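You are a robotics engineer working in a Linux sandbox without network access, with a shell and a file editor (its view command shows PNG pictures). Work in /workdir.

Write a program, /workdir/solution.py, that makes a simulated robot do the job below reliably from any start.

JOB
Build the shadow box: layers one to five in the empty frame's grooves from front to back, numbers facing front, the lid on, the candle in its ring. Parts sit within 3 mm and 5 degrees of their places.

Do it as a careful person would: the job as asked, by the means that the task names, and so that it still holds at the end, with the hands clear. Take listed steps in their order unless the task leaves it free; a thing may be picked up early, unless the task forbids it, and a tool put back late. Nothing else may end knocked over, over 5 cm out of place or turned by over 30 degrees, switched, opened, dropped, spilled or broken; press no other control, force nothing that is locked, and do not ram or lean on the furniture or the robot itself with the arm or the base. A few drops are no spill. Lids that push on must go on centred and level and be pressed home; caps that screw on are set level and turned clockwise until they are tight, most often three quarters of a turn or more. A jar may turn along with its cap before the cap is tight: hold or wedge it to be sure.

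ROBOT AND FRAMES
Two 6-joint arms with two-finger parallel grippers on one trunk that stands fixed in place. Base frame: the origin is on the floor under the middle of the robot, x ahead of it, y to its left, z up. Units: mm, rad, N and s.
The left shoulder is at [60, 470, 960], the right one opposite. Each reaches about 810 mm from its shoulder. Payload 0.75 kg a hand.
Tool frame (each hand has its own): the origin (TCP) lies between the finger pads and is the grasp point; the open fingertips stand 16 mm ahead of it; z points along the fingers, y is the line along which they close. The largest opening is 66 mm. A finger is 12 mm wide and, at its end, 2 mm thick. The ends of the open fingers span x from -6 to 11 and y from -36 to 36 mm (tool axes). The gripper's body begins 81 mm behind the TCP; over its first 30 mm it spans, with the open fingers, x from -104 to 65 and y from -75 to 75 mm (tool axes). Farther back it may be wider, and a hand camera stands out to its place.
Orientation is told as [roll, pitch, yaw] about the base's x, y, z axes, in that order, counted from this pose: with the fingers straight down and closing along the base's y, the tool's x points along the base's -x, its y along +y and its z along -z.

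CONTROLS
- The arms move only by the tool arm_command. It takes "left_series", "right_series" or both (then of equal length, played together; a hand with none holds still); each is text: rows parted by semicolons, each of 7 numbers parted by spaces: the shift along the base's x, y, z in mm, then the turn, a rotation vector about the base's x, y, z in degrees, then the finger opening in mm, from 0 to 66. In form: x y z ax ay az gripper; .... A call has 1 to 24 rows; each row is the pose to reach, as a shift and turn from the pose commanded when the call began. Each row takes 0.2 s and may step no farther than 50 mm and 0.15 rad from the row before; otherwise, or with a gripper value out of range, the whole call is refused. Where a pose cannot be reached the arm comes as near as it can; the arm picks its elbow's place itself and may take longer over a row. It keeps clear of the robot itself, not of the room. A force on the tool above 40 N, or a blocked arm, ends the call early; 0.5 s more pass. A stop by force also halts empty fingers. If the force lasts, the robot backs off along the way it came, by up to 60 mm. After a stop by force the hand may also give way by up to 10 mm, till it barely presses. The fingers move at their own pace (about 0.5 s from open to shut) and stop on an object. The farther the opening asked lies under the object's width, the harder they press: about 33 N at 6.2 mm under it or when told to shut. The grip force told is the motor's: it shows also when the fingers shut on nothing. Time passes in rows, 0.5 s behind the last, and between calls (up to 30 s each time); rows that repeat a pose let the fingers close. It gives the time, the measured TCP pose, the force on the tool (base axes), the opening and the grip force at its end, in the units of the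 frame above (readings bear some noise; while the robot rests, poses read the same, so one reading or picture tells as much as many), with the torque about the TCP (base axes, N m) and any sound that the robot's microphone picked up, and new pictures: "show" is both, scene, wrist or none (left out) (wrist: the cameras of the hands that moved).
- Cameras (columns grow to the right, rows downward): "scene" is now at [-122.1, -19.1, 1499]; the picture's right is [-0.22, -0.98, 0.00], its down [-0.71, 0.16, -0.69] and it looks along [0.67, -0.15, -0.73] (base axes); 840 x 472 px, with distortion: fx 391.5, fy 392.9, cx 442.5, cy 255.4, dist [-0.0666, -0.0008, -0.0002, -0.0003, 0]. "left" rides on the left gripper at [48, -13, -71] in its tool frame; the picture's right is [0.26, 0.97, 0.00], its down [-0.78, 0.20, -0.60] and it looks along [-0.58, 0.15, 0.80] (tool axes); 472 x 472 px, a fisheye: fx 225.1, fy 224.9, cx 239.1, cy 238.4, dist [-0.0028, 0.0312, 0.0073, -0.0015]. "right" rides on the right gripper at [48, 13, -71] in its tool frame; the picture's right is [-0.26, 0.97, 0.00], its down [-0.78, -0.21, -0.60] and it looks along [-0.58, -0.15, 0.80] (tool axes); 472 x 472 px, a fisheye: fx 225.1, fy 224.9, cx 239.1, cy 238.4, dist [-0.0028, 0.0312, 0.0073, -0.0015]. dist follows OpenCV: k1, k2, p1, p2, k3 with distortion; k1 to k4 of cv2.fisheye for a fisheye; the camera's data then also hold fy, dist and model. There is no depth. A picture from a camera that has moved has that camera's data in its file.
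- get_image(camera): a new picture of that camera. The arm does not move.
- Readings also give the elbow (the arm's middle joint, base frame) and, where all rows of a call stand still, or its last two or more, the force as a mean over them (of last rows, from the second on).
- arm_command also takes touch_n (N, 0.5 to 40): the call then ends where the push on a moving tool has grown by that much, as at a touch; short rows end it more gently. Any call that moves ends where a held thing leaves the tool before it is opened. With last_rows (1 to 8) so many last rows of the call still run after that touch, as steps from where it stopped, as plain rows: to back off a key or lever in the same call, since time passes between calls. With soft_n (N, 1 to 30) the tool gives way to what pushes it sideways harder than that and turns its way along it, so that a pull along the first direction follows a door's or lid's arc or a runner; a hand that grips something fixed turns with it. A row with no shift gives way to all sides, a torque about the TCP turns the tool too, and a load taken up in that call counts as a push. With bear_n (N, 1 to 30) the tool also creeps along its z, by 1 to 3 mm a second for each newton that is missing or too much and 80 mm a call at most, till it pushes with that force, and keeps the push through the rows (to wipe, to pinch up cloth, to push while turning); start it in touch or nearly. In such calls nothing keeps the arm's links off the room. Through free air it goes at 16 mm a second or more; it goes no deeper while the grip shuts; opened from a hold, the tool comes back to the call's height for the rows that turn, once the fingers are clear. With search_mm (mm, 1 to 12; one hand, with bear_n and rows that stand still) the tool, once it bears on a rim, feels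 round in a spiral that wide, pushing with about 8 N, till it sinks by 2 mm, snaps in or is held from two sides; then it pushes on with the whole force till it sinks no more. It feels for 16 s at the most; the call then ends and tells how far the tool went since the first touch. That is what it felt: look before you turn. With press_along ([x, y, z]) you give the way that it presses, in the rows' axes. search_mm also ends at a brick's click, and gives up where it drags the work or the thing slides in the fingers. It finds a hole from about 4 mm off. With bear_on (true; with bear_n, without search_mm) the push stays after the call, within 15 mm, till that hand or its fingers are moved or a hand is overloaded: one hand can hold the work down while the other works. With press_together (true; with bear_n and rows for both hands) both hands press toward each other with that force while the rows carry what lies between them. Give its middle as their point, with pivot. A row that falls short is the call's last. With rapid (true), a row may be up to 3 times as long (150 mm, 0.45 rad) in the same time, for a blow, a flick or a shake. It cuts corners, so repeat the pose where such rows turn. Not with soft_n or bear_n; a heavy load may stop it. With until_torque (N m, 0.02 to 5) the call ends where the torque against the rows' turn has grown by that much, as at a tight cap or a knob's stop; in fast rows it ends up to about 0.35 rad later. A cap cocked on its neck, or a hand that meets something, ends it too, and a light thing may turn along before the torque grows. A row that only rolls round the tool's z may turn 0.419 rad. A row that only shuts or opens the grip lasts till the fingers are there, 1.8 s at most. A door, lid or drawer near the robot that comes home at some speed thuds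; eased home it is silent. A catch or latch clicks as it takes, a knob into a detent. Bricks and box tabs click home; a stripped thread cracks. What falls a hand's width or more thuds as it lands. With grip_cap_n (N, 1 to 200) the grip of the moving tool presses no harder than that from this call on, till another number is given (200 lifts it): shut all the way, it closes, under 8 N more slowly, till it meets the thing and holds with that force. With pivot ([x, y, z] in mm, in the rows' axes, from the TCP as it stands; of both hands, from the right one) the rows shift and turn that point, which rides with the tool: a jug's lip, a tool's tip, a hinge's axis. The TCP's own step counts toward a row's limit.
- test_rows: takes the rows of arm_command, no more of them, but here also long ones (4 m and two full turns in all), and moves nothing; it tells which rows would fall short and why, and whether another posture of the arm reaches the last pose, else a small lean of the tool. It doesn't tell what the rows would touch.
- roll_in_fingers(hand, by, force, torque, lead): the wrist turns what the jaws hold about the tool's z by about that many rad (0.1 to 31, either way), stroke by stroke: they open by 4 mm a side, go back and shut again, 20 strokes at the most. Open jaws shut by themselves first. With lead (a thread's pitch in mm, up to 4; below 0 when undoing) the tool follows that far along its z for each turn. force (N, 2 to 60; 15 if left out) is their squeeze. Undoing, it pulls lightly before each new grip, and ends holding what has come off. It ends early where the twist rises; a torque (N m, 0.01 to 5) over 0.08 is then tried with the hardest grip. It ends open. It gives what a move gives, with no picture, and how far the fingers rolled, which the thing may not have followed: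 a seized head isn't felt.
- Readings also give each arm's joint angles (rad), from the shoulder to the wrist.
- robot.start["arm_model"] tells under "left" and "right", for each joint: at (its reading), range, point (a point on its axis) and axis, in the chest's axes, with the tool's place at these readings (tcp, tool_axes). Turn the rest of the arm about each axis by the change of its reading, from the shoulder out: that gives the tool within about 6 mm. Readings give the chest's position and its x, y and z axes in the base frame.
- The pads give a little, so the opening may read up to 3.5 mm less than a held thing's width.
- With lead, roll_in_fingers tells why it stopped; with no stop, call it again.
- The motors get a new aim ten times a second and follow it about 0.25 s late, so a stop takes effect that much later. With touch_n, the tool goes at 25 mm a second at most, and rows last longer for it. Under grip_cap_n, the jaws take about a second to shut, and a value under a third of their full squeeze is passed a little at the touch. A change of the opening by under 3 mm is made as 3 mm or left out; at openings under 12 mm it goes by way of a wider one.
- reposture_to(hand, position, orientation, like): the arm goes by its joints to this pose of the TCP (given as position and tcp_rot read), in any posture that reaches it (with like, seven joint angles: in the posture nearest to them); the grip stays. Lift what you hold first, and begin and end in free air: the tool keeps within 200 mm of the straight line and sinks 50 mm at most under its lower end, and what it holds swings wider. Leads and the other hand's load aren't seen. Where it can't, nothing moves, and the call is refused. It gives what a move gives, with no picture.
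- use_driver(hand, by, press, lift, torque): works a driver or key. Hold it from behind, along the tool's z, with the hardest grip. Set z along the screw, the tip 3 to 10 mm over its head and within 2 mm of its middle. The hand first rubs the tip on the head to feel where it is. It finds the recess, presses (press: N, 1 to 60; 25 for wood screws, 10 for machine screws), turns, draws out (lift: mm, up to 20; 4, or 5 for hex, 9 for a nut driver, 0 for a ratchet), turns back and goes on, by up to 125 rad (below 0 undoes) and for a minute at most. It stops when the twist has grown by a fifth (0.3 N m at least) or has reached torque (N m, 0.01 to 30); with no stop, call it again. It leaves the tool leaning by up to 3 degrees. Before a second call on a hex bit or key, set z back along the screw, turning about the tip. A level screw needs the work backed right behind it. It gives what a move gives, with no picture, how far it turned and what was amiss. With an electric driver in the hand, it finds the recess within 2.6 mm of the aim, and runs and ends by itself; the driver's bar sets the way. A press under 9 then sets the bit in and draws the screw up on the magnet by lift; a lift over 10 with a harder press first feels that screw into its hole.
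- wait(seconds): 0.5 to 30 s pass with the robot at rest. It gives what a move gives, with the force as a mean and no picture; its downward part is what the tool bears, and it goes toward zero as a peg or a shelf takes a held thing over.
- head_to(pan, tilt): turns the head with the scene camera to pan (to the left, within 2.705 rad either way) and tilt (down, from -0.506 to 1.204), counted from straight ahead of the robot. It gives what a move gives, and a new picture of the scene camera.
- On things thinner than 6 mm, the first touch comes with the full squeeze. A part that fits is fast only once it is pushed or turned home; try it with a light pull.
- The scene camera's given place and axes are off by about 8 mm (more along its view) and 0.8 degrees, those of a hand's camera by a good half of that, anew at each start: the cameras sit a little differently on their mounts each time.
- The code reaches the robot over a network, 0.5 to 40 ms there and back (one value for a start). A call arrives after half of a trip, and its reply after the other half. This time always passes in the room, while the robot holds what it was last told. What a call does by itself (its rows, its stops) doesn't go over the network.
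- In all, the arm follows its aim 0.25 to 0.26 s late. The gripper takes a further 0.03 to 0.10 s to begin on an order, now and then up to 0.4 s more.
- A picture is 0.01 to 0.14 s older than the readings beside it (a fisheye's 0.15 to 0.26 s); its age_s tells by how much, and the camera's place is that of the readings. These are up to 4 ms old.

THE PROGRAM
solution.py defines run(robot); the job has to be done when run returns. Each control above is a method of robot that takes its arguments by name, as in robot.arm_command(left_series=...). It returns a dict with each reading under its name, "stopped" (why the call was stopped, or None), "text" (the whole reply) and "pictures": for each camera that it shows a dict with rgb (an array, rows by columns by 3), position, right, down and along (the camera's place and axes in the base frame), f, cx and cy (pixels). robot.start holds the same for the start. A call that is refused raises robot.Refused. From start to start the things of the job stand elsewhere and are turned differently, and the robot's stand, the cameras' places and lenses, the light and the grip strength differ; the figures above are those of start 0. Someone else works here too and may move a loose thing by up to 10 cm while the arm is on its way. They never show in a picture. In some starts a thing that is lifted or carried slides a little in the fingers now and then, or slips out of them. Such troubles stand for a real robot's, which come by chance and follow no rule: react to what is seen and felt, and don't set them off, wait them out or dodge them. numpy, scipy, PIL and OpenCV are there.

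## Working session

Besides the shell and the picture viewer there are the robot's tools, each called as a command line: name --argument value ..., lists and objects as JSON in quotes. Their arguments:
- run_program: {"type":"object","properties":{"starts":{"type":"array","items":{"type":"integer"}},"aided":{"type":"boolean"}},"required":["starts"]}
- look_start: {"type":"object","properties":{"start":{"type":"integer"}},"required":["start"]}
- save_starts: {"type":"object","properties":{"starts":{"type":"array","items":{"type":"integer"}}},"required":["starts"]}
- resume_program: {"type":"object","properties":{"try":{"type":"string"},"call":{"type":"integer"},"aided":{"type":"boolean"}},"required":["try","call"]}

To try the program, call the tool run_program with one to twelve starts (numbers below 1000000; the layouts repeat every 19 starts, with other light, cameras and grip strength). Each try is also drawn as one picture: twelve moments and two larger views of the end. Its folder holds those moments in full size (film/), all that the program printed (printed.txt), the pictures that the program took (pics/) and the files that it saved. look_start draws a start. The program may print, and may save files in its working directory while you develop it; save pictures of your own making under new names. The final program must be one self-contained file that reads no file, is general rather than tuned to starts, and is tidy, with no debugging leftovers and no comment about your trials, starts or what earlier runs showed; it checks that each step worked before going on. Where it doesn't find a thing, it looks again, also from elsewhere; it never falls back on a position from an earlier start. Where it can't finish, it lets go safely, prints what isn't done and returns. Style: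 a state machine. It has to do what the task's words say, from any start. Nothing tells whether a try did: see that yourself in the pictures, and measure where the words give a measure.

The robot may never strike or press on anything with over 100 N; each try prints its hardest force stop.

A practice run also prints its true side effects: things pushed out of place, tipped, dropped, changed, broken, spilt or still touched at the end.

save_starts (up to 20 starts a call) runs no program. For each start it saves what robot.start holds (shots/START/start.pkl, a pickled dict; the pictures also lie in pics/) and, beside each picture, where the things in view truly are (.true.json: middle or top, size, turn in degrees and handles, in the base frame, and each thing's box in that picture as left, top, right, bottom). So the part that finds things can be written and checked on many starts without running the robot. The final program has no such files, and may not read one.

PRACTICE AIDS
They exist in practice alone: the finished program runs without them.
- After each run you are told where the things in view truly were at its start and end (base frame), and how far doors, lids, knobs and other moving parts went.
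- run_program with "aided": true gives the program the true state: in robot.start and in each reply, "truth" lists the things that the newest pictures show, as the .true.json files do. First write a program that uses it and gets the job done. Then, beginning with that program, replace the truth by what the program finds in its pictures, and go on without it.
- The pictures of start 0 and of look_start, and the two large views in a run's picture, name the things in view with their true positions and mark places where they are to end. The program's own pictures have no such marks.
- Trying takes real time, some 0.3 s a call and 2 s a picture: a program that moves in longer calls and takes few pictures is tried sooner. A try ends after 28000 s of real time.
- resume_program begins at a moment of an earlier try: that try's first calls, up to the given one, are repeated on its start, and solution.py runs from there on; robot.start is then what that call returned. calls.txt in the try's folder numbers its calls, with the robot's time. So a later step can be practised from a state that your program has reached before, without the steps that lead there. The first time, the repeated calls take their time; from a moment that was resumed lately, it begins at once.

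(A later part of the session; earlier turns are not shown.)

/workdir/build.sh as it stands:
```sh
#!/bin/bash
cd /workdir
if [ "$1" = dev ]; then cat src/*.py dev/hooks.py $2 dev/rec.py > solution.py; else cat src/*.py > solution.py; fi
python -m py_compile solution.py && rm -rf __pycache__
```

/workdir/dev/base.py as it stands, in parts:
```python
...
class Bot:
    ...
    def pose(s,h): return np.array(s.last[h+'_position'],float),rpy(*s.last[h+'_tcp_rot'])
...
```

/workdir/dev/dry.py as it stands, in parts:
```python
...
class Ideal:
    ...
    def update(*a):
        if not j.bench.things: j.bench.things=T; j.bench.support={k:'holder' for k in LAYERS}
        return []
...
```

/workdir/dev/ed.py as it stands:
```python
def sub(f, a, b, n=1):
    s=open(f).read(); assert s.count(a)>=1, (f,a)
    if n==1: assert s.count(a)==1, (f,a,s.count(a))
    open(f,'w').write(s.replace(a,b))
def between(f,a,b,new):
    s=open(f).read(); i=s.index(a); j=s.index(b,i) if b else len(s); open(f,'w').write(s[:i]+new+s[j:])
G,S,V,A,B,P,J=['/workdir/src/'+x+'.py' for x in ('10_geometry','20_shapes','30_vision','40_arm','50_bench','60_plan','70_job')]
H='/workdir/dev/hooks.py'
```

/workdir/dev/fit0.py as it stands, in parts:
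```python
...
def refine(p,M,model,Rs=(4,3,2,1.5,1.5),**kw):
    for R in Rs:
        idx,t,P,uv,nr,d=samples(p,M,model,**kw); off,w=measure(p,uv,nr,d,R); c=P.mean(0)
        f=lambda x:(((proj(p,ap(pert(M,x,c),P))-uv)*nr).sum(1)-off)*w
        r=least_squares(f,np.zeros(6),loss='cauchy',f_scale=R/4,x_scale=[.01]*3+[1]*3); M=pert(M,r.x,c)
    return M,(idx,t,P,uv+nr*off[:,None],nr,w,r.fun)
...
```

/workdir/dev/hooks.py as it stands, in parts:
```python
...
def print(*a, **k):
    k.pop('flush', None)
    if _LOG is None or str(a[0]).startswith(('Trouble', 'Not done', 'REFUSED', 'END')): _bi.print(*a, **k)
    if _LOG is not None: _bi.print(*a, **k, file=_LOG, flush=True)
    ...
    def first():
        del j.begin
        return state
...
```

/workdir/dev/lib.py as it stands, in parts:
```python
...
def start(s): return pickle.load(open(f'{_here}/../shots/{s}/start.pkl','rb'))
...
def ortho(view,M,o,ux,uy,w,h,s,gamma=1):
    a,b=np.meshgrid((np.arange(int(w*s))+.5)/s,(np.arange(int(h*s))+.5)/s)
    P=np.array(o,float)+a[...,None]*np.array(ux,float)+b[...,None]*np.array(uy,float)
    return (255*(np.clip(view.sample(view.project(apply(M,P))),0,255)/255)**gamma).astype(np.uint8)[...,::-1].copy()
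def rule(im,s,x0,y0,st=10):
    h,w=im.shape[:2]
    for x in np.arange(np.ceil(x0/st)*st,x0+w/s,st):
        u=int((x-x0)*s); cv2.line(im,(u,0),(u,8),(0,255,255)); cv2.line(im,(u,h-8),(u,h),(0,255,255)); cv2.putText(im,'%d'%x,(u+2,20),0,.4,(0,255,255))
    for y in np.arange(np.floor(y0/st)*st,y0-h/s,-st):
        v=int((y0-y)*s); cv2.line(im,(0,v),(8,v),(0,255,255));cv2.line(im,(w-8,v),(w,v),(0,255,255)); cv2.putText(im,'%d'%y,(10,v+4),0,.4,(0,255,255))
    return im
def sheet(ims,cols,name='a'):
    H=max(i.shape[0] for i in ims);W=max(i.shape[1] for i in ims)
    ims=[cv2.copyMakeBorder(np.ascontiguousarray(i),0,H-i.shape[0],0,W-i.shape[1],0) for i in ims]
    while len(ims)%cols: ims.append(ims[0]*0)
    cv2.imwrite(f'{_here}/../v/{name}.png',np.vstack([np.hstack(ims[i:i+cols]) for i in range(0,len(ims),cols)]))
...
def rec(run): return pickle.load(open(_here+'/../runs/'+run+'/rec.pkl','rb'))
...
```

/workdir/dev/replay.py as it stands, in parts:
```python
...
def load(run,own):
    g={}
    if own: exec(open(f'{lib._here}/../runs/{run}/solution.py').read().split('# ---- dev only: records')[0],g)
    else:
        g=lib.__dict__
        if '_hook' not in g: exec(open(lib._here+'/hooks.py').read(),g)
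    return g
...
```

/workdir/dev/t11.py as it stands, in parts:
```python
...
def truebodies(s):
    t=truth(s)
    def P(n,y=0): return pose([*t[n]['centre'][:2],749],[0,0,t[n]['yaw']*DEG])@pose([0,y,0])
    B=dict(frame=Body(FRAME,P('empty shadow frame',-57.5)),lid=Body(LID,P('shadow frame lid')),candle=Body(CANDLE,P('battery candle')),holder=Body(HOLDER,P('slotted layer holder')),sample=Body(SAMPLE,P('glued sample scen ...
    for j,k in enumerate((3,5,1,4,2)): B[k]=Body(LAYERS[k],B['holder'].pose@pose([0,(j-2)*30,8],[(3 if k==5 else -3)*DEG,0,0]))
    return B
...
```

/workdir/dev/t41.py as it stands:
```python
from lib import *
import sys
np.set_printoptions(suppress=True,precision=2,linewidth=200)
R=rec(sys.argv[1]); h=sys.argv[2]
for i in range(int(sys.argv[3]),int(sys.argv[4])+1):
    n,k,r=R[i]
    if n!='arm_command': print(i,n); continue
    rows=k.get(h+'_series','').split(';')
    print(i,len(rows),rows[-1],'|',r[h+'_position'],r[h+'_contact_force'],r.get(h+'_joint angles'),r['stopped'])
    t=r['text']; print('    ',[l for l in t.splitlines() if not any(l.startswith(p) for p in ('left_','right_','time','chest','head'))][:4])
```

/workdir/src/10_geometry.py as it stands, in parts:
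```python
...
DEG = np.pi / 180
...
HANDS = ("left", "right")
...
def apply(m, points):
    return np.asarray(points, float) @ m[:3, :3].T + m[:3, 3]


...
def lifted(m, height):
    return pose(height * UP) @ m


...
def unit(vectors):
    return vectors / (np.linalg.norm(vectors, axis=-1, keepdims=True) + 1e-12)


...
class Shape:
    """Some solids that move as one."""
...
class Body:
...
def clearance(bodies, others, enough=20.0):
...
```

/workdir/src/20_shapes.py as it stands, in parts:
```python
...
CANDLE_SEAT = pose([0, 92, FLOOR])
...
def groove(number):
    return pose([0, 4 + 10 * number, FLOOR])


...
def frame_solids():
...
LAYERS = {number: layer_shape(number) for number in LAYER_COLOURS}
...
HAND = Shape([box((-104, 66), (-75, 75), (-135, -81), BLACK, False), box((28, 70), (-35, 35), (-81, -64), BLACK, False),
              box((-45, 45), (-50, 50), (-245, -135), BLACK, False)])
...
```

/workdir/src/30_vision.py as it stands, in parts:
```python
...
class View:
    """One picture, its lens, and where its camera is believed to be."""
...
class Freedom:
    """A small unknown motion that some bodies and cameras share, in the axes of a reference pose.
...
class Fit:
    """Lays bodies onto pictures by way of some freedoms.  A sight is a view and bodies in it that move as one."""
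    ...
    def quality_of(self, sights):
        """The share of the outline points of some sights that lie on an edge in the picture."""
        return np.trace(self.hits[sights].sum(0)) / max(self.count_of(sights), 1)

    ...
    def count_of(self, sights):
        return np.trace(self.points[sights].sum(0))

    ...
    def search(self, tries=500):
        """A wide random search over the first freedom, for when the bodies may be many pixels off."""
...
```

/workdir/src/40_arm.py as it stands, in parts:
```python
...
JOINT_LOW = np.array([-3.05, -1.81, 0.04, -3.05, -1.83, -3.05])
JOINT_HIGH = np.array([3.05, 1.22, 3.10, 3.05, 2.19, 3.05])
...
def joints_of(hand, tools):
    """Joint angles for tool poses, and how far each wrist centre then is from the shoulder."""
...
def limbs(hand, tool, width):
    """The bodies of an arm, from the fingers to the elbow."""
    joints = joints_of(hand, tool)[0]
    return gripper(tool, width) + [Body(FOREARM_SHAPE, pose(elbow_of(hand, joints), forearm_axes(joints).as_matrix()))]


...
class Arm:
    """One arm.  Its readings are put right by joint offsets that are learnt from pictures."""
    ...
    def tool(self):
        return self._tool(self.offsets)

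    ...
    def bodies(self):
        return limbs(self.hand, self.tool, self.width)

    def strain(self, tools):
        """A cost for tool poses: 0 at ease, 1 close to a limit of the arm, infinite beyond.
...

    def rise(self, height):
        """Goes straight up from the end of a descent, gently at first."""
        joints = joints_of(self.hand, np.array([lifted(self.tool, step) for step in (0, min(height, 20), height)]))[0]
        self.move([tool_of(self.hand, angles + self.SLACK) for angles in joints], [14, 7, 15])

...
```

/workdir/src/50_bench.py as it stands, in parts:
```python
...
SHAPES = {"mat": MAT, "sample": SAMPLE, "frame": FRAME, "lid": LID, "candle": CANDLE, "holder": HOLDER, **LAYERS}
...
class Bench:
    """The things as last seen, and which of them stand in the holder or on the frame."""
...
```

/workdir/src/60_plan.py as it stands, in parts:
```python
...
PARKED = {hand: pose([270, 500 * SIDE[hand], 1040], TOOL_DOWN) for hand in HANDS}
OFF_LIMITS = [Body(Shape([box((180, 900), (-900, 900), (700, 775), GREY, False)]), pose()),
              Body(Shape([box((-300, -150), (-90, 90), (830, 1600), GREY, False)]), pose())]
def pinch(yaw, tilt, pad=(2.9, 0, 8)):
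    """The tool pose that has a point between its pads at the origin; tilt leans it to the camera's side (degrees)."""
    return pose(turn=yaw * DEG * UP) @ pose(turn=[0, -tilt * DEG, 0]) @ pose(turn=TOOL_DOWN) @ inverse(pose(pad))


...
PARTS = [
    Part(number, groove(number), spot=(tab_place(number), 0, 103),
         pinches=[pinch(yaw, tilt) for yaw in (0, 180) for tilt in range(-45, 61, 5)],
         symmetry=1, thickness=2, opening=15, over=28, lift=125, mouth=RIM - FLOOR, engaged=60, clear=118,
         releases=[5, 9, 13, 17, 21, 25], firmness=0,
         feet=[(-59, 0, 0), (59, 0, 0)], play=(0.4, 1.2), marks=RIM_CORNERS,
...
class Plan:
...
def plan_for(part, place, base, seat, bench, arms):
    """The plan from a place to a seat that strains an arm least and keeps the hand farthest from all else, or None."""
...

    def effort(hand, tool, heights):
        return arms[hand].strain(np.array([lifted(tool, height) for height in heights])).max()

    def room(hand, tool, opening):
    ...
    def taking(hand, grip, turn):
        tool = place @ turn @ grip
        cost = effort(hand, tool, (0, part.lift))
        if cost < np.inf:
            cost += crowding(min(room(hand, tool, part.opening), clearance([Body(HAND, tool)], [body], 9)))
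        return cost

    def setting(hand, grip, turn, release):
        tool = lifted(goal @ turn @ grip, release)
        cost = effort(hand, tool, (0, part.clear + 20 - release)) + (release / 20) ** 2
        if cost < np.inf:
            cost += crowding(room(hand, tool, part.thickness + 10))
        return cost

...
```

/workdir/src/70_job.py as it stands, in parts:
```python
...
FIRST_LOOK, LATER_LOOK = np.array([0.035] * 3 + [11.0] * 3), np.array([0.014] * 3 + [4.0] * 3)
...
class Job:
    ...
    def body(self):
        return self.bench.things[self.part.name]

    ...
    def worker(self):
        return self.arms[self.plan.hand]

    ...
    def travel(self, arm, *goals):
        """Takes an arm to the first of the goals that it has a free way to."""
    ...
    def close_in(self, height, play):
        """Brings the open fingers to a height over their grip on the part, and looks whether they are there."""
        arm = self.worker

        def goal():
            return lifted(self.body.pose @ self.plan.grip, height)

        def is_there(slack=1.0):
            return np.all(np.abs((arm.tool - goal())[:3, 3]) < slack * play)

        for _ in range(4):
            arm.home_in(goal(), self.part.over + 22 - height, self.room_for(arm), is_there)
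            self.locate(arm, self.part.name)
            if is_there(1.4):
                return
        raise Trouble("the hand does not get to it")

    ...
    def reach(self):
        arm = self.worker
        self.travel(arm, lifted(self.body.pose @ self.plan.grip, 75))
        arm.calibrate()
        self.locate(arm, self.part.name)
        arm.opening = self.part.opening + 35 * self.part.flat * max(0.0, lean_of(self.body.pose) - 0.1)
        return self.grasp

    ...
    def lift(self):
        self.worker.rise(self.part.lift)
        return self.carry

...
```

```bash
cd /workdir/dev && sed -i '/t=r\[.text.\]/d' t41.py; python t41.py 025_start204 right 309 328 | cut -c1-200; python t41.py 025_start205 right 314 331 | cut -c1-200;  python t41.py 025_start208 right 342 360 | cut -c1-200
```

```text
309 21 0.305 -0.367 -0.712 -0.018 0.021 -0.075 0.000 | [325.1, -27.0, 833.7] [-0.4, -0.3, 1.9] [1.026, 0.564, 0.0, 1.546, 0.023, 0.789, 0.03] None
310 get_image
311 get_image
312 4 0.080 -0.073 -9.002 -0.012 -0.019 -0.036 0.000 | [325.6, -26.6, 828.1] [-1.2, -2.5, 7.4] [1.025, 0.574, 0.0, 1.55, 0.023, 0.771, 0.028] None
313 get_image
314 get_image
315 7 1.929 4.081 50.470 1.587 -0.811 0.107 0.000 | [325.0, -28.1, 856.6] [-0.1, 0.2, -4.2] [1.025, 0.522, 0.0, 1.534, 0.023, 0.84, 0.037] None
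316 19 1.020 2.241 -3.587 -0.485 0.024 0.835 0.000 | [327.7, -20.4, 871.6] [-1.0, -0.9, 3.0] [1.026, 0.513, 0.0, 1.497, 0.024, 0.866, 0.021] None
317 18 -1.680 -5.459 -18.587 -1.332 0.713 -0.170 0.000 | [325.5, -26.6, 853.5] [0.2, 1.1, 2.2] [1.025, 0.534, 0.0, 1.524, 0.024, 0.841, 0.017] None
318 get_image
319 get_image
320 20 -0.048 -0.133 -19.728 0.320 -0.177 -0.277 0.000 | [326.4, -26.1, 833.7] [-0.5, 0.3, 1.8] [1.025, 0.565, 0.0, 1.545, 0.021, 0.784, 0.021] None
321 21 -0.948 -0.633 0.072 0.016 0.090 -0.034 0.000 | [325.5, -26.9, 833.6] [1.2, 0.7, 2.8] [1.025, 0.564, 0.0, 1.546, 0.023, 0.785, 0.021] None
322 get_image
323 get_image
324 4 0.078 -0.069 -9.001 -0.012 -0.018 -0.035 0.000 | [325.4, -26.9, 824.8] [0.7, 0.4, 1.7] [1.025, 0.579, 0.0, 1.555, 0.023, 0.761, 0.021] None
325 3 0.779 0.571 -5.357 -0.094 0.260 0.078 0.000 | [325.7, -27.0, 820.6] [-0.6, -0.7, 5.7] [1.025, 0.588, 0.0, 1.555, 0.023, 0.754, 0.021] None
326 get_image
327 get_image
328 2 0.000 0.000 0.000 0.000 0.000 0.000 40.000 | [325.7, -27.2, 818.7] [-0.1, -1.8, 1.6] [1.025, 0.592, 0.0, 1.555, 0.023, 0.754, 0.021] None
314 20 0.048 1.453 -19.395 -0.039 -0.013 -0.280 0.000 | [290.2, -26.5, 834.7] [0.1, 0.4, 1.6] [1.143, 0.513, 0.0, 1.642, -0.192, 0.742, 0.443] None
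315 get_image
316 get_image
317 4 -0.275 0.094 -8.930 0.022 0.059 0.091 0.000 | [290.2, -26.3, 828.9] [-1.7, -2.4, 8.2] [1.143, 0.524, 0.0, 1.649, -0.197, 0.723, 0.456] None
318 get_image
319 get_image
320 7 3.062 3.727 49.345 1.523 -0.994 -0.390 0.000 | [290.5, -28.0, 858.3] [0.8, 0.1, -3.9] [1.143, 0.469, 0.0, 1.627, -0.182, 0.801, 0.426] None
321 18 0.397 1.767 -4.800 -0.093 -0.240 -1.353 0.000 | [293.7, -21.0, 870.5] [-0.2, -0.3, 1.5] [1.148, 0.461, 0.0, 1.604, -0.199, 0.81, 0.469] None
322 17 -2.803 -5.233 -17.000 -1.644 0.715 0.417 0.000 | [290.3, -25.5, 853.5] [0.6, 0.7, 1.1] [1.152, 0.485, 0.0, 1.618, -0.206, 0.801, 0.473] None
323 get_image
324 get_image
325 20 -0.490 -0.512 -19.382 0.107 0.222 0.100 0.000 | [290.4, -26.4, 834.8] [0.4, 0.7, 1.3] [1.148, 0.515, 0.0, 1.641, -0.211, 0.747, 0.485] None
326 get_image
327 get_image
328 4 -0.271 0.099 -8.933 0.021 0.059 0.091 0.000 | [289.1, -26.4, 825.3] [1.5, 1.0, 2.2] [1.152, 0.531, 0.0, 1.651, -0.218, 0.719, 0.49] None
329 3 0.295 0.342 -5.022 -0.073 0.309 -0.468 0.000 | [288.8, -26.9, 821.3] [-2.8, -3.1, 6.4] [1.148, 0.539, 0.0, 1.651, -0.209, 0.714, 0.487] None
330 get_image
331 get_image
342 18 -0.520 -0.664 -20.826 -0.183 0.149 0.401 0.000 | [296.9, -145.1, 836.8] [0.8, -0.8, 1.3] [0.82, 0.318, 0.0, 1.97, 0.356, 0.766, -1.161] None
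343 get_image
344 get_image
345 4 0.005 0.058 -8.902 0.014 0.004 -0.016 0.000 | [297.3, -144.0, 829.5] [-0.9, -3.0, 7.2] [0.82, 0.335, 0.0, 1.974, 0.365, 0.745, -1.171] None
346 get_image
347 get_image
348 7 3.341 3.441 47.377 1.258 -1.232 0.083 0.000 | [297.0, -144.9, 861.3] [-0.1, -0.4, -3.6] [0.82, 0.265, 0.0, 1.948, 0.33, 0.836, -1.126] None
349 17 -0.130 1.906 -6.267 0.121 -0.141 0.728 0.000 | [300.8, -139.4, 868.4] [1.0, 0.9, 1.8] [0.824, 0.257, 0.0, 1.937, 0.332, 0.826, -1.138] None
350 17 -3.930 -3.594 -13.367 -1.223 1.250 0.088 0.000 | [295.7, -143.8, 855.4] [0.5, -0.2, 1.6] [0.824, 0.278, 0.0, 1.955, 0.339, 0.817, -1.145] None
351 get_image
352 get_image
353 20 1.339 -0.830 -19.836 -0.081 0.027 0.084 0.000 | [298.2, -144.3, 834.8] [0.3, 0.7, 2.0] [0.819, 0.325, 0.0, 1.967, 0.358, 0.764, -1.18] None
354 20 -1.161 -0.330 0.764 -0.081 0.027 -0.031 0.000 | [296.9, -145.2, 836.3] [0.9, -0.2, 1.7] [0.822, 0.318, 0.0, 1.97, 0.353, 0.766, -1.171] None
355 get_image
356 get_image
357 4 -0.028 -0.024 -8.865 0.006 -0.001 -0.018 0.000 | [297.2, -145.0, 827.1] [0.9, 0.5, 1.2] [0.822, 0.339, 0.0, 1.977, 0.361, 0.74, -1.182] None
358 3 -0.512 0.778 -4.958 -0.193 0.119 0.470 0.000 | [296.3, -144.6, 822.3] [-0.1, -1.4, 7.0] [0.82, 0.353, 0.0, 1.977, 0.372, 0.733, -1.201] None
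359 get_image
360 get_image
```

```bash
cd /workdir/dev && cat > t43.py <<'E'
"""margins of layer plans over the layouts: best achievable (nearness, gap) pairs"""
from lib import *
import sys
from t11 import truebodies
def near(hand,tools):
    joints,stretch=joints_of(hand,np.array(tools)); room=np.minimum(joints-JOINT_LOW,JOINT_HIGH-joints).min(-1)
    n=np.array([(stretch-520)/65,(330-stretch)/90,(0.45-room)/.33,(0.55-joints[...,4])/.33]).max(1); return n.max(),'far close lim wrist'.split()[n.argmax()]
for s in range(19):
    T=truebodies(s); b=Bench(); b.things=T; line=[]
    for part in PARTS[:5]:
        res=[]; others=b.bodies(but=[T[part.name]]); place=T[part.name].pose; goal=T['frame'].pose@part.seat
        for one in part.pinches:
            grip=pose(part.spot)@one
            for hand in HANDS:
                t=place@grip; n1=near(hand,[t,lifted(t,part.lift)])
                if n1[0]>1.4: continue
                g1=min(clearance(limbs(hand,lifted(t,h),part.opening),others,9) for h in (0,25)); g1=min(g1,clearance([Body(HAND,t)],[T[part.name]],9))
                if g1<-1: continue
                for rel in part.releases:
                    u=lifted(goal@grip,rel); n2=near(hand,[u,lifted(u,part.clear+20-rel)])
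                    if n2[0]>1.4: continue
                    g2=min(clearance(limbs(hand,lifted(u,h),12),others,9) for h in (0,25))
                    m=min((1.2-max(n1[0],n2[0]))*65/4,min(g1,g2)-1.5)
                    res.append((m,hand[0],round(np.arcsin(-grip[2,0])/DEG),rel,n1,n2,g1,g2))
        m=max(res); 
        if m[0]<3.5: print(s,part.name,'margin %.1f %s%d/%d take %.2f %s gap %.1f | set %.2f %s gap %.1f'%(*m[:4],*m[4],m[6],*m[5],m[7]))
        T[part.name].pose=goal
E
OMP_NUM_THREADS=1 python t43.py
grep -h -B1 "inserted to.*release" ../runs/0{19,20,25}_*/log.txt | grep "watch q" | python -c "
import sys,re,numpy as np
v=[]
for l in sys.stdin:
    q=eval(re.search(r'q (\[.*?\])',l)[1]); n=eval(re.search(r' n (\[.*?\])',l)[1]); f=[float(x) for x in re.search(r'feet \[(.*?)\]',l)[1].split()]
    if len(q)==4: v.append(f+[n[3]])
v=np.array(v); print(len(v)); np.set_printoptions(suppress=True,precision=2,linewidth=200)
for k in (0,1): print(v[k::2].mean(0),v[k::2].std(0))
print(v[1::2,1])"
```

```text
3 2 margin 0.1 r-40/25 take 1.00 far gap 1.6 | set 0.32 far gap 7.7
18 2 margin 0.3 r-35/25 take 1.18 far gap 3.5 | set -0.87 wrist gap 8.4
66
[ -0.15   0.1    0.37 194.42] [ 0.59  0.59  0.46 26.97]
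[  0.24   0.63   1.42 107.33] [0.43 0.71 1.22 9.24]
[ 0.3  1.9  0.1 -0.5  0.8  1.1 -0.   0.5  1.6 -0.2  0.8 -0.1  0.5  0.8 -0.3 -0.7  0.6  0.7  1.3  0.8 -0.1  0.3  1.3  0.8  0.2  0.9  2.7  0.2  0.9  1.8  0.6  0.6  0.5]
```

```bash
cd /workdir/dev && cat > t44.py <<'E'
from lib import *
from t11 import truebodies
def near(hand,tools):
    joints,stretch=joints_of(hand,np.array(tools)); room=np.minimum(joints-JOINT_LOW,JOINT_HIGH-joints).min(-1)
    n=np.array([(stretch-520)/65,(330-stretch)/90,(0.45-room)/.33,(0.55-joints[...,4])/.33]).max(1); return '%.2f%s'%(n.max(),'FCLW'[n.argmax()])
for s in (3,18):
    T=truebodies(s); b=Bench(); b.things=T; T[1].pose=T['frame'].pose@groove(1); part=PARTS[1]; place=T[2].pose; goal=T['frame'].pose@part.seat
    O={k:v for k,v in T.items() if k!=2}; O['plat']=b.platform
    def gap(hand,t,w): return '%.1f %s/%s'%min((clearance([l],[o],9),'hand f1 f2 arm'.split()[i],str(k)) for h in (0,25) for i,l in enumerate(limbs(hand,lifted(t,h),w)) for k,o in O.items())
    for hand in HANDS:
      for yaw in (0,180):
        for tilt in range(-45,61,5):
            grip=pose(part.spot)@pinch(yaw,tilt); t=place@grip; u=lifted(goal@grip,13)
            a,c,d=near(hand,[t]),near(hand,[lifted(t,125)]),near(hand,[u,lifted(u,125)])
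            if float(a[:-1])<1.25 and float(d[:-1])<1.5: print(s,hand,yaw,tilt,'take',a,near(hand,[lifted(t,60)]),c,gap(hand,t,15),'own %.1f'%clearance([Body(HAND,t)],[T[2]],9),'| set',d,gap(hand,u,12))
E
OMP_NUM_THREADS=1 python t44.py
```

```text
3 left 180 25 take 1.24F 1.42F 1.71F 7.7 f1/4 own 9.0 | set 1.47F 2.8 f1/1
3 right 0 -45 take 0.42F 0.55F 0.79F -0.4 hand/frame own 9.0 | set 0.33F 0.3 hand/5
3 right 0 -40 take 0.60F 0.74F 1.00F 1.6 f2/4 own 9.0 | set 0.32F 1.5 f2/1
3 right 0 -35 take 0.79F 0.94F 1.22F 3.5 f2/4 own 9.0 | set 0.31F 1.8 f2/1
3 right 0 -30 take 0.99F 1.16F 1.44F 5.3 f2/4 own 9.0 | set 0.29F 2.2 f2/1
3 right 0 -25 take 1.20F 1.37F 1.66F 7.8 f2/4 own 9.0 | set 0.28F 2.7 f2/1
3 right 180 30 take 1.05F 1.23F 1.51F 5.2 f1/4 own 9.0 | set 0.29F 2.4 f1/1
3 right 180 35 take 0.85F 1.01F 1.29F 3.2 f1/4 own 9.0 | set 0.30F 2.0 f1/1
3 right 180 40 take 0.66F 0.80F 1.07F 0.2 f1/4 own 9.0 | set 0.32F 1.7 f1/1
3 right 180 45 take 0.48F 0.61F 0.86F -2.8 f1/4 own 9.0 | set 0.32F 1.5 f1/1
3 right 180 50 take 0.32F 0.43F 0.66F -5.3 f1/4 own 9.0 | set 0.33F 1.7 f1/1
3 right 180 55 take 0.20L 0.26F 0.47F -6.5 f1/4 own 9.0 | set 0.33F 2.7 f1/1
3 right 180 60 take 0.21L 0.11F 0.30F -7.5 f1/4 own 8.4 | set 0.39L 2.0 hand/5
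18 left 0 -45 take 1.05F 1.46L 2.22L -0.2 f2/4 own 9.0 | set 1.19F 1.3 f2/1
18 left 0 -40 take 0.90F 1.13L 1.87L 1.6 f2/4 own 9.0 | set 1.26F 1.5 f2/1
18 left 0 -35 take 0.74F 0.90F 1.48L 3.5 f2/4 own 9.0 | set 1.33F 1.8 f2/1
18 left 0 -30 take 0.58F 0.76F 1.16L 5.3 f2/4 own 9.0 | set 1.40F 2.2 f2/1
18 left 0 -25 take 0.41F 0.60F 0.92F 7.8 f2/4 own 9.0 | set 1.47F 2.7 f2/1
18 left 180 25 take 0.35F 0.55F 0.87F 7.7 f1/4 own 9.0 | set 1.49F 2.8 f1/1
18 left 180 30 take 0.52F 0.71F 1.12L 5.2 f1/4 own 9.0 | set 1.42F 2.4 f1/1
18 left 180 35 take 0.69F 0.86F 1.44L 3.2 f1/4 own 9.0 | set 1.35F 2.0 f1/1
18 left 180 40 take 0.85F 1.10L 1.79L 0.2 f1/4 own 9.0 | set 1.28F 1.7 f1/1
18 left 180 45 take 1.00F 1.41L 2.24L -2.8 f1/4 own 9.0 | set 1.21F 1.5 f1/1
18 right 0 -45 take 0.35F 0.48F 0.72F -0.2 f2/4 own 9.0 | set -0.76C 1.3 f2/1
18 right 0 -40 take 0.54F 0.69F 0.95F 1.6 f2/4 own 9.0 | set -0.80W 1.5 f2/1
18 right 0 -35 take 0.75F 0.91F 1.18F 3.5 f2/4 own 9.0 | set -0.79W 1.8 f2/1
18 right 0 -30 take 0.97F 1.14F 1.42F 5.3 f2/4 own 9.0 | set -0.80F 2.2 f2/1
18 right 0 -25 take 1.20F 1.38F 1.66F 7.8 f2/4 own 9.0 | set -0.63F 2.7 f2/1
18 right 180 30 take 1.04F 1.21F 1.50F 5.2 f1/4 own 9.0 | set -0.75F 2.4 f1/1
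18 right 180 35 take 0.82F 0.98F 1.26F 3.2 f1/4 own 9.0 | set -0.80W 2.0 f1/1
18 right 180 40 take 0.61F 0.75F 1.02F 0.2 f1/4 own 9.0 | set -0.80W 1.7 f1/1
18 right 180 45 take 0.41F 0.54F 0.79F -2.8 f1/4 own 9.0 | set -0.79C 1.5 f1/1
18 right 180 50 take 0.23F 0.34F 0.58F -5.3 f1/4 own 9.0 | set -0.71C 1.7 f1/1
18 right 180 55 take 0.14L 0.16F 0.37F -6.5 f1/4 own 9.0 | set -0.65C 2.7 f1/1
18 right 180 60 take 0.14L -0.00F 0.18F -7.5 f1/4 own 8.4 | set -0.60C 3.3 f1/1
```

```bash
cd /workdir/dev && cat > t45.py <<'E'
"""Monte Carlo: how often is there no plan"""
from lib import *
from t11 import truebodies
from dry import Ideal
import sys
rng=np.random.default_rng(1)
for s in map(int,sys.argv[2:]):
    fails={}
    for it in range(int(sys.argv[1])):
        T=truebodies(s); b=Bench(); b.things=T; r=Ideal(start(s)); arms={h:Arm(r,h) for h in HANDS}
        for a in arms.values(): a.offsets[6:]=rng.normal(0,7,3)
        for k in LAYERS: T[k].pose=T[k].pose@pose(rng.normal(0,1,3)*[.8,.3,.1],[rng.normal(0,.008),0,0])
        for part in PARTS[:5]:
            if plan_for(part,T[part.name].pose,'frame',part.seat,b,arms) is None: fails[part.name]=fails.get(part.name,0)+1
            T[part.name].pose=T['frame'].pose@part.seat
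    print(s,fails,end='; ',flush=True)
print()
E
export OMP_NUM_THREADS=1; (python t45.py 12 0 1 2 3 4 5 6 7 8 9 > /tmp/a.txt & python t45.py 12 10 11 12 13 14 15 16 17 18 > /tmp/b.txt; wait); cat /tmp/a.txt /tmp/b.txt
```

```text
0 {}; 1 {}; 2 {}; 3 {2: 4}; 4 {}; 5 {}; 6 {}; 7 {}; 8 {}; 9 {}; 
10 {}; 11 {}; 12 {}; 13 {}; 14 {}; 15 {}; 16 {}; 17 {}; 18 {2: 3}; 
```

```bash
cd /workdir/dev && python - <<'E'
from ed import *
sub(A,'''    def rise(self, height):
        """Goes straight up from the end of a descent, gently at first."""
        joints = joints_of(self.hand, np.array([lifted(self.tool, step) for step in (0, min(height, 20), height)]))[0]
''','''    def raised(self, tool, height, slant):
        """A tool pose lifted by a height; near full stretch it is drawn in towards the shoulder, by up to a slant."""
        joints, stretch = joints_of(self.hand, pose(-self.offsets[6:]) @ lifted(tool, height))
        inward = np.clip(stretch - 585, 0, slant * height)
        return pose([-inward * np.cos(joints[0]), -inward * np.sin(joints[0]), height]) @ tool

    def rise(self, height, slant=0.0):
        """Goes up from the end of a descent, straight and gently at first."""
        tools = [self.tool, lifted(self.tool, min(height, 20)), self.raised(self.tool, height, slant)]
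        joints = joints_of(self.hand, np.array(tools))[0]
''')
sub(P,'''    def effort(hand, tool, heights):
        return arms[hand].strain(np.array([lifted(tool, height) for height in heights])).max()
''','''    def effort(hand, tool, height, slant=0.0):
        return arms[hand].strain(np.array([tool, arms[hand].raised(tool, height, slant)])).max()
''')
sub(P,'effort(hand, tool, (0, part.lift))','effort(hand, tool, part.lift, LIFT_SLANT)')
sub(P,'effort(hand, tool, (0, part.clear + 20 - release))','effort(hand, tool, part.clear + 20 - release)')
sub(P,'''OFF_LIMITS = [''','''LIFT_SLANT = 0.15  # how far a part may go sideways for each mm that it is lifted from where it stood
OFF_LIMITS = [''')
sub(J,'self.worker.rise(self.part.lift)','self.worker.rise(self.part.lift, LIFT_SLANT)')
E
export OMP_NUM_THREADS=1; (python t45.py 40 3 > /tmp/a.txt & python t45.py 40 18 > /tmp/b.txt; wait); cat /tmp/a.txt /tmp/b.txt; (timeout 500 python dry.py 0 1 2 3 4 5 6 7 8 > /tmp/dry_a2.txt 2>&1 & timeout 500 python dry.py 9 10 11 12 13 14 15 16 17 18 > /tmp/dry_b2.txt 2>&1; wait); cat /tmp/dry_a2.txt /tmp/dry_b2.txt | sed 's/\[[^]]*\]//g; s/([0-9]*s)//g' | cut -c1-200
```

```text
3 {2: 1}; 
18 {}; 
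0 yaw -64 ok 17s rows 2220 1:l40/9  2:l45/21  3:r-25/5  4:r-35/5  5:r-25/5  lid:r-0/0  candle:r10/3 
1 yaw -90 ok 17s rows 2065 1:l15/9  2:l-15/13  3:l-25/21  4:l-30/17  5:r-20/5  lid:r-0/0  candle:r15/3 
2 yaw -173 ok 18s rows 2060 1:l-0/9  2:l-15/5  3:l-15/5  4:l-15/5  5:l-15/5  lid:l20/0  candle:r-20/3 
3 yaw 133 ok 14s rows 2404 1:r-30/9  2:r-30/5  3:r-20/5  4:r-15/5  5:r-15/5  lid:r-0/0  candle:r15/3 
4 yaw 99 ok 19s rows 2452 1:l-30/9  2:l-15/5  3:l-15/5  4:l-10/5  5:l-15/5  lid:r-20/0  candle:r-20/3 
5 yaw 164 ok 17s rows 2096 1:l-15/9  2:l-15/5  3:l-15/5  4:l-15/5  5:l-15/5  lid:r20/0  candle:r15/3 
6 yaw -89 ok 21s rows 2338 1:l-35/9  2:l-35/17  3:r-20/5  4:r-25/5  5:r-15/5  lid:r-10/0  candle:r15/3 
7 yaw -90 ok 22s rows 2447 1:l-35/9  2:l-35/17  3:r20/5  4:r30/5  5:r-20/5  lid:r-0/0  candle:r15/3 
8 yaw -89 ok 34s rows 2299 1:l-0/9  2:l-5/9  3:l-5/9  4:l5/9  5:l10/13  lid:r20/0  candle:l15/3 
9 yaw -90 ok 39s rows 2345 1:l-5/9  2:l-15/5  3:l-15/5  4:l-15/5  5:l-10/5  lid:l10/0  candle:l15/3 
10 yaw -89 ok 19s rows 2361 1:l-15/9  2:l-20/13  3:l-30/17  4:l-35/17  5:r-25/5  lid:r-0/0  candle:r15/3 
11 yaw -91 ok 21s rows 2169 1:l5/9  2:l15/13  3:l-15/13  4:l-20/13  5:r-15/5  lid:r-0/0  candle:r15/3 
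12 yaw -89 ok 21s rows 2200 1:l10/9  2:l15/13  3:l-15/13  4:l-20/13  5:r-25/5  lid:r-0/0  candle:r15/3 
13 yaw -89 ok 22s rows 2443 1:l-30/9  2:l-35/17  3:r-20/5  4:r-30/5  5:r-25/5  lid:r-0/0  candle:r10/3 
14 yaw 148 ok 24s rows 2143 1:l-20/9  2:l-15/5  3:l-15/5  4:l-15/5  5:l-15/5  lid:r20/0  candle:r15/3 
15 yaw 136 ok 24s rows 2361 1:l20/9  2:l20/5  3:l20/5  4:l15/5  5:l15/5  lid:r20/0  candle:r15/3 
16 yaw -90 ok 53s rows 2531 1:l-0/9  2:l5/9  3:l15/13  4:l-15/13  5:l-20/13  lid:r20/0  candle:r5/0 candle:l40/3 
17 yaw 94 ok 24s rows 2520 1:l-30/9  2:l-20/5  3:l-20/5  4:l-15/5  5:l-15/5  lid:r10/0  candle:r15/3 
18 yaw -171 ok 19s rows 2374 1:r-30/9  2:r-30/5  3:r-25/5  4:r20/5  5:r20/5  lid:r-10/0  candle:r15/3 
```

```bash
cd /workdir/dev && python - <<'E'
from ed import *
sub(P,'cost = effort(hand, tool, part.lift, LIFT_SLANT)','cost = max(effort(hand, tool, part.over + RUN_IN), effort(hand, tool, part.lift, LIFT_SLANT))')
sub(P,'''LIFT_SLANT = 0.15''','''RUN_IN = 22.0  # how far the fingers come straight down before they are just above a part
LIFT_SLANT = 0.15''')
sub(J,'self.part.over + 22 - height','self.part.over + RUN_IN - height')
sub(J,'self.travel(arm, lifted(self.body.pose @ self.plan.grip, 75))','self.travel(arm, arm.raised(self.body.pose @ self.plan.grip, 75, LIFT_SLANT))')
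E
sed -i 's/is None: fails\[part.name\]=fails.get(part.name,0)+1/is None: fails[part.name]=fails.get(part.name,0)+1; print(arms["right"].offsets[6:].round(), apply(inverse(T[2].pose)@T[4].pose,[22,0,113]).round(1))/' t45.py
export OMP_NUM_THREADS=1; (python t45.py 40 3 > /tmp/a.txt & python t45.py 40 18 > /tmp/b.txt; wait); cat /tmp/a.txt /tmp/b.txt; (timeout 500 python dry.py 0 3 7 11 > /tmp/dry_a2.txt 2>&1 & timeout 500 python dry.py 13 16 18 > /tmp/dry_b2.txt 2>&1; wait); cat /tmp/dry_a2.txt /tmp/dry_b2.txt | sed 's/\[[^]]*\]//g; s/([0-9]*s)//g' | cut -c1-200
python - <<'E'
import pickle,glob,numpy as np
v=[]
for f in glob.glob('../runs/02[05]_*/snaps.pkl'):
    for s in pickle.load(open(f,'rb')):
        if s['state']=='choose': v+= [a['offsets'][6:] for a in s['arms'].values() if a['located']]
v=np.array(v); print(v.std(0),np.abs(v).max(0))
E
```

```text
[-14. -13.  -9.] [ 18.8 -27.9 111.7]
3 {2: 1}; 
18 {}; 
0 yaw -64 ok 20s rows 2219 1:l40/9  2:l45/21  3:r-25/5  4:r-35/5  5:r-25/5  lid:r-0/0  candle:r10/3 
3 yaw 133 ok 23s rows 2405 1:r-30/9  2:r-30/5  3:r-20/5  4:r-15/5  5:r-15/5  lid:r-0/0  candle:r15/3 
7 yaw -90 ok 29s rows 2446 1:l-35/9  2:l-35/17  3:r20/5  4:r30/5  5:r-20/5  lid:r-0/0  candle:r15/3 
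11 yaw -91 ok 32s rows 2169 1:l5/9  2:l15/13  3:l-15/13  4:l-20/13  5:r-15/5  lid:r-0/0  candle:r15/3 
13 yaw -89 ok 26s rows 2442 1:l-30/9  2:l-35/17  3:r-20/5  4:r-30/5  5:r-25/5  lid:r-0/0  candle:r10/3 
16 yaw -90 ok 70s rows 2531 1:l-0/9  2:l5/9  3:l15/13  4:l-15/13  5:l-20/13  lid:r20/0  candle:r5/0 candle:l40/3 
18 yaw -171 ok 24s rows 2373 1:r-30/9  2:r-30/5  3:r-25/5  4:r20/5  5:r20/5  lid:r-10/0  candle:r15/3 
[11.45429679  9.59296419  2.8806884 ] [26.71391921 23.83581952  9.71973249]
```

```bash
cd /workdir/dev && cat > t46.py <<'E'
from lib import *
from t11 import truebodies
from dry import Ideal
np.set_printoptions(suppress=True,precision=1)
v={True:[],False:[]}
for f in glob.glob('../runs/0[12][059]_*/snaps.pkl'):
    n=int(f.split('start')[1].split('/')[0])
    if f.split('/')[2][:3] not in ('019','020','025'): continue
    T=truebodies(n%19)
    for s in pickle.load(open(f,'rb')):
        if s['state']=='choose':
            for a in s['arms'].values(): v[a['located']].append(s['things']['holder'][:3,3]-a['offsets'][6:]-T['holder'].pose[:3,3])
for k,x in v.items(): x=np.array(x); print(k,len(x),x.mean(0),x.std(0),np.abs(x).max(0))
E
python t46.py
```

```text
True 468 [ 0.4  0.7 -2. ] [6.5 3.8 2.9] [21.2 11.8  9.5]
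False 34 [1.4 2.9 0. ] [9.8 9.8 0. ] [19.2 21.3  0. ]
```

```bash
cd /workdir/dev; cat > t47.py <<'E'
from lib import *
from dry import Ideal
np.set_printoptions(suppress=True,precision=2)
sol=frame_solids(); BARE=Shape(sol[:-16]); RING=Shape(sol[-16:]); rows=[]; ims=[]
for d in sorted(glob.glob('../runs/025_*')):
    R=rec(d.split('/')[-1])
    for s in pickle.load(open(d+'/snaps.pkl','rb')):
        if s['state'] not in ('align',): continue
        for c in (s['call']-1,s['call']):
            if R[c][0]!='get_image': continue
            h=R[c][1]['camera']; a=Arm(Ideal(R[0][2]),h); vars(a).update(s['arms'][h])
            v=View(R[c][2]['pictures'][h]); v.pose=a.tool@a.mount; v.tint=np.median(a.tints,0)
            F=Body(BARE,s['things']['frame']); G=Body(RING,F.pose.copy())
            arms=[]
            for k in HANDS:
                b=Arm(Ideal(R[0][2]),k); vars(b).update(s['arms'][k]); arms+=b.bodies()
            sc=[F,G]+[Body(SHAPES[k],p) for k,p in s['things'].items() if k!='frame']+arms
            f=Fit(sc,[(v,[F]),(v,[G])],[Freedom([v],v.pose,LATER_LOOK/3),Freedom([G],F.pose@CANDLE_SEAT,(1e-4,1e-4,1e-4,3,3,.01))]).refine((3,2,1.5,1.5))
            if f.count_of([1])>50 and f.quality_of([1])>.6:
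                e=apply(inverse(F.pose@CANDLE_SEAT),v.pose[:3,3]); o=(inverse(F.pose)@G.pose)[:3,3]
                rows.append([np.arctan2(e[0],e[1])/DEG,np.arcsin(unit(e)[2])/DEG,np.linalg.norm(e),o[0],o[1],f.count_of([1])])
                if rows[-1][2]<235 and len(ims)<8 and s['todo'][0] in (1,'lid'):
                    ims.append(rule(ortho(v,F.pose,(-30,122,21.3),(1,0,0),(0,-1,0),60,60,5,.8),5,-30,122))
rows=np.array(rows)
for lo in range(-180,180,45):
    m=(rows[:,0]>=lo)&(rows[:,0]<lo+45)
    if m.any(): print(lo,m.sum(),rows[m].mean(0),rows[m].std(0)[3:5])
sheet(ims,4)
E
OMP_NUM_THREADS=1 python t47.py
```

```text
-135 1 [-110.24   83.64  260.77   -0.05    0.12   68.11] [0. 0.]
-90 1 [-79.25  85.91 208.06   0.08  -0.06  53.55] [0. 0.]
-45 1 [-27.6   55.76 201.95   0.47  -0.04  58.3 ] [0. 0.]
45 2 [ 78.18  86.25 253.6   -0.13  -0.13  62.  ] [0.04 0.2 ]
90 1 [105.84  84.15 274.98  -0.15   0.48  54.  ] [0. 0.]Traceback (most recent call last):
  File "/workdir/dev/t47.py", line 28, in <module>
    sheet(ims,4)
    ~~~~~^^^^^^^
  File "/workdir/dev/lib.py", line 39, in sheet
    H=max(i.shape[0] for i in ims);W=max(i.shape[1] for i in ims)
ValueError: max() iterable argument is empty
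```

```bash
cd /workdir && ./build.sh dev && cp -r src src_026
```

```text
(no output)
```

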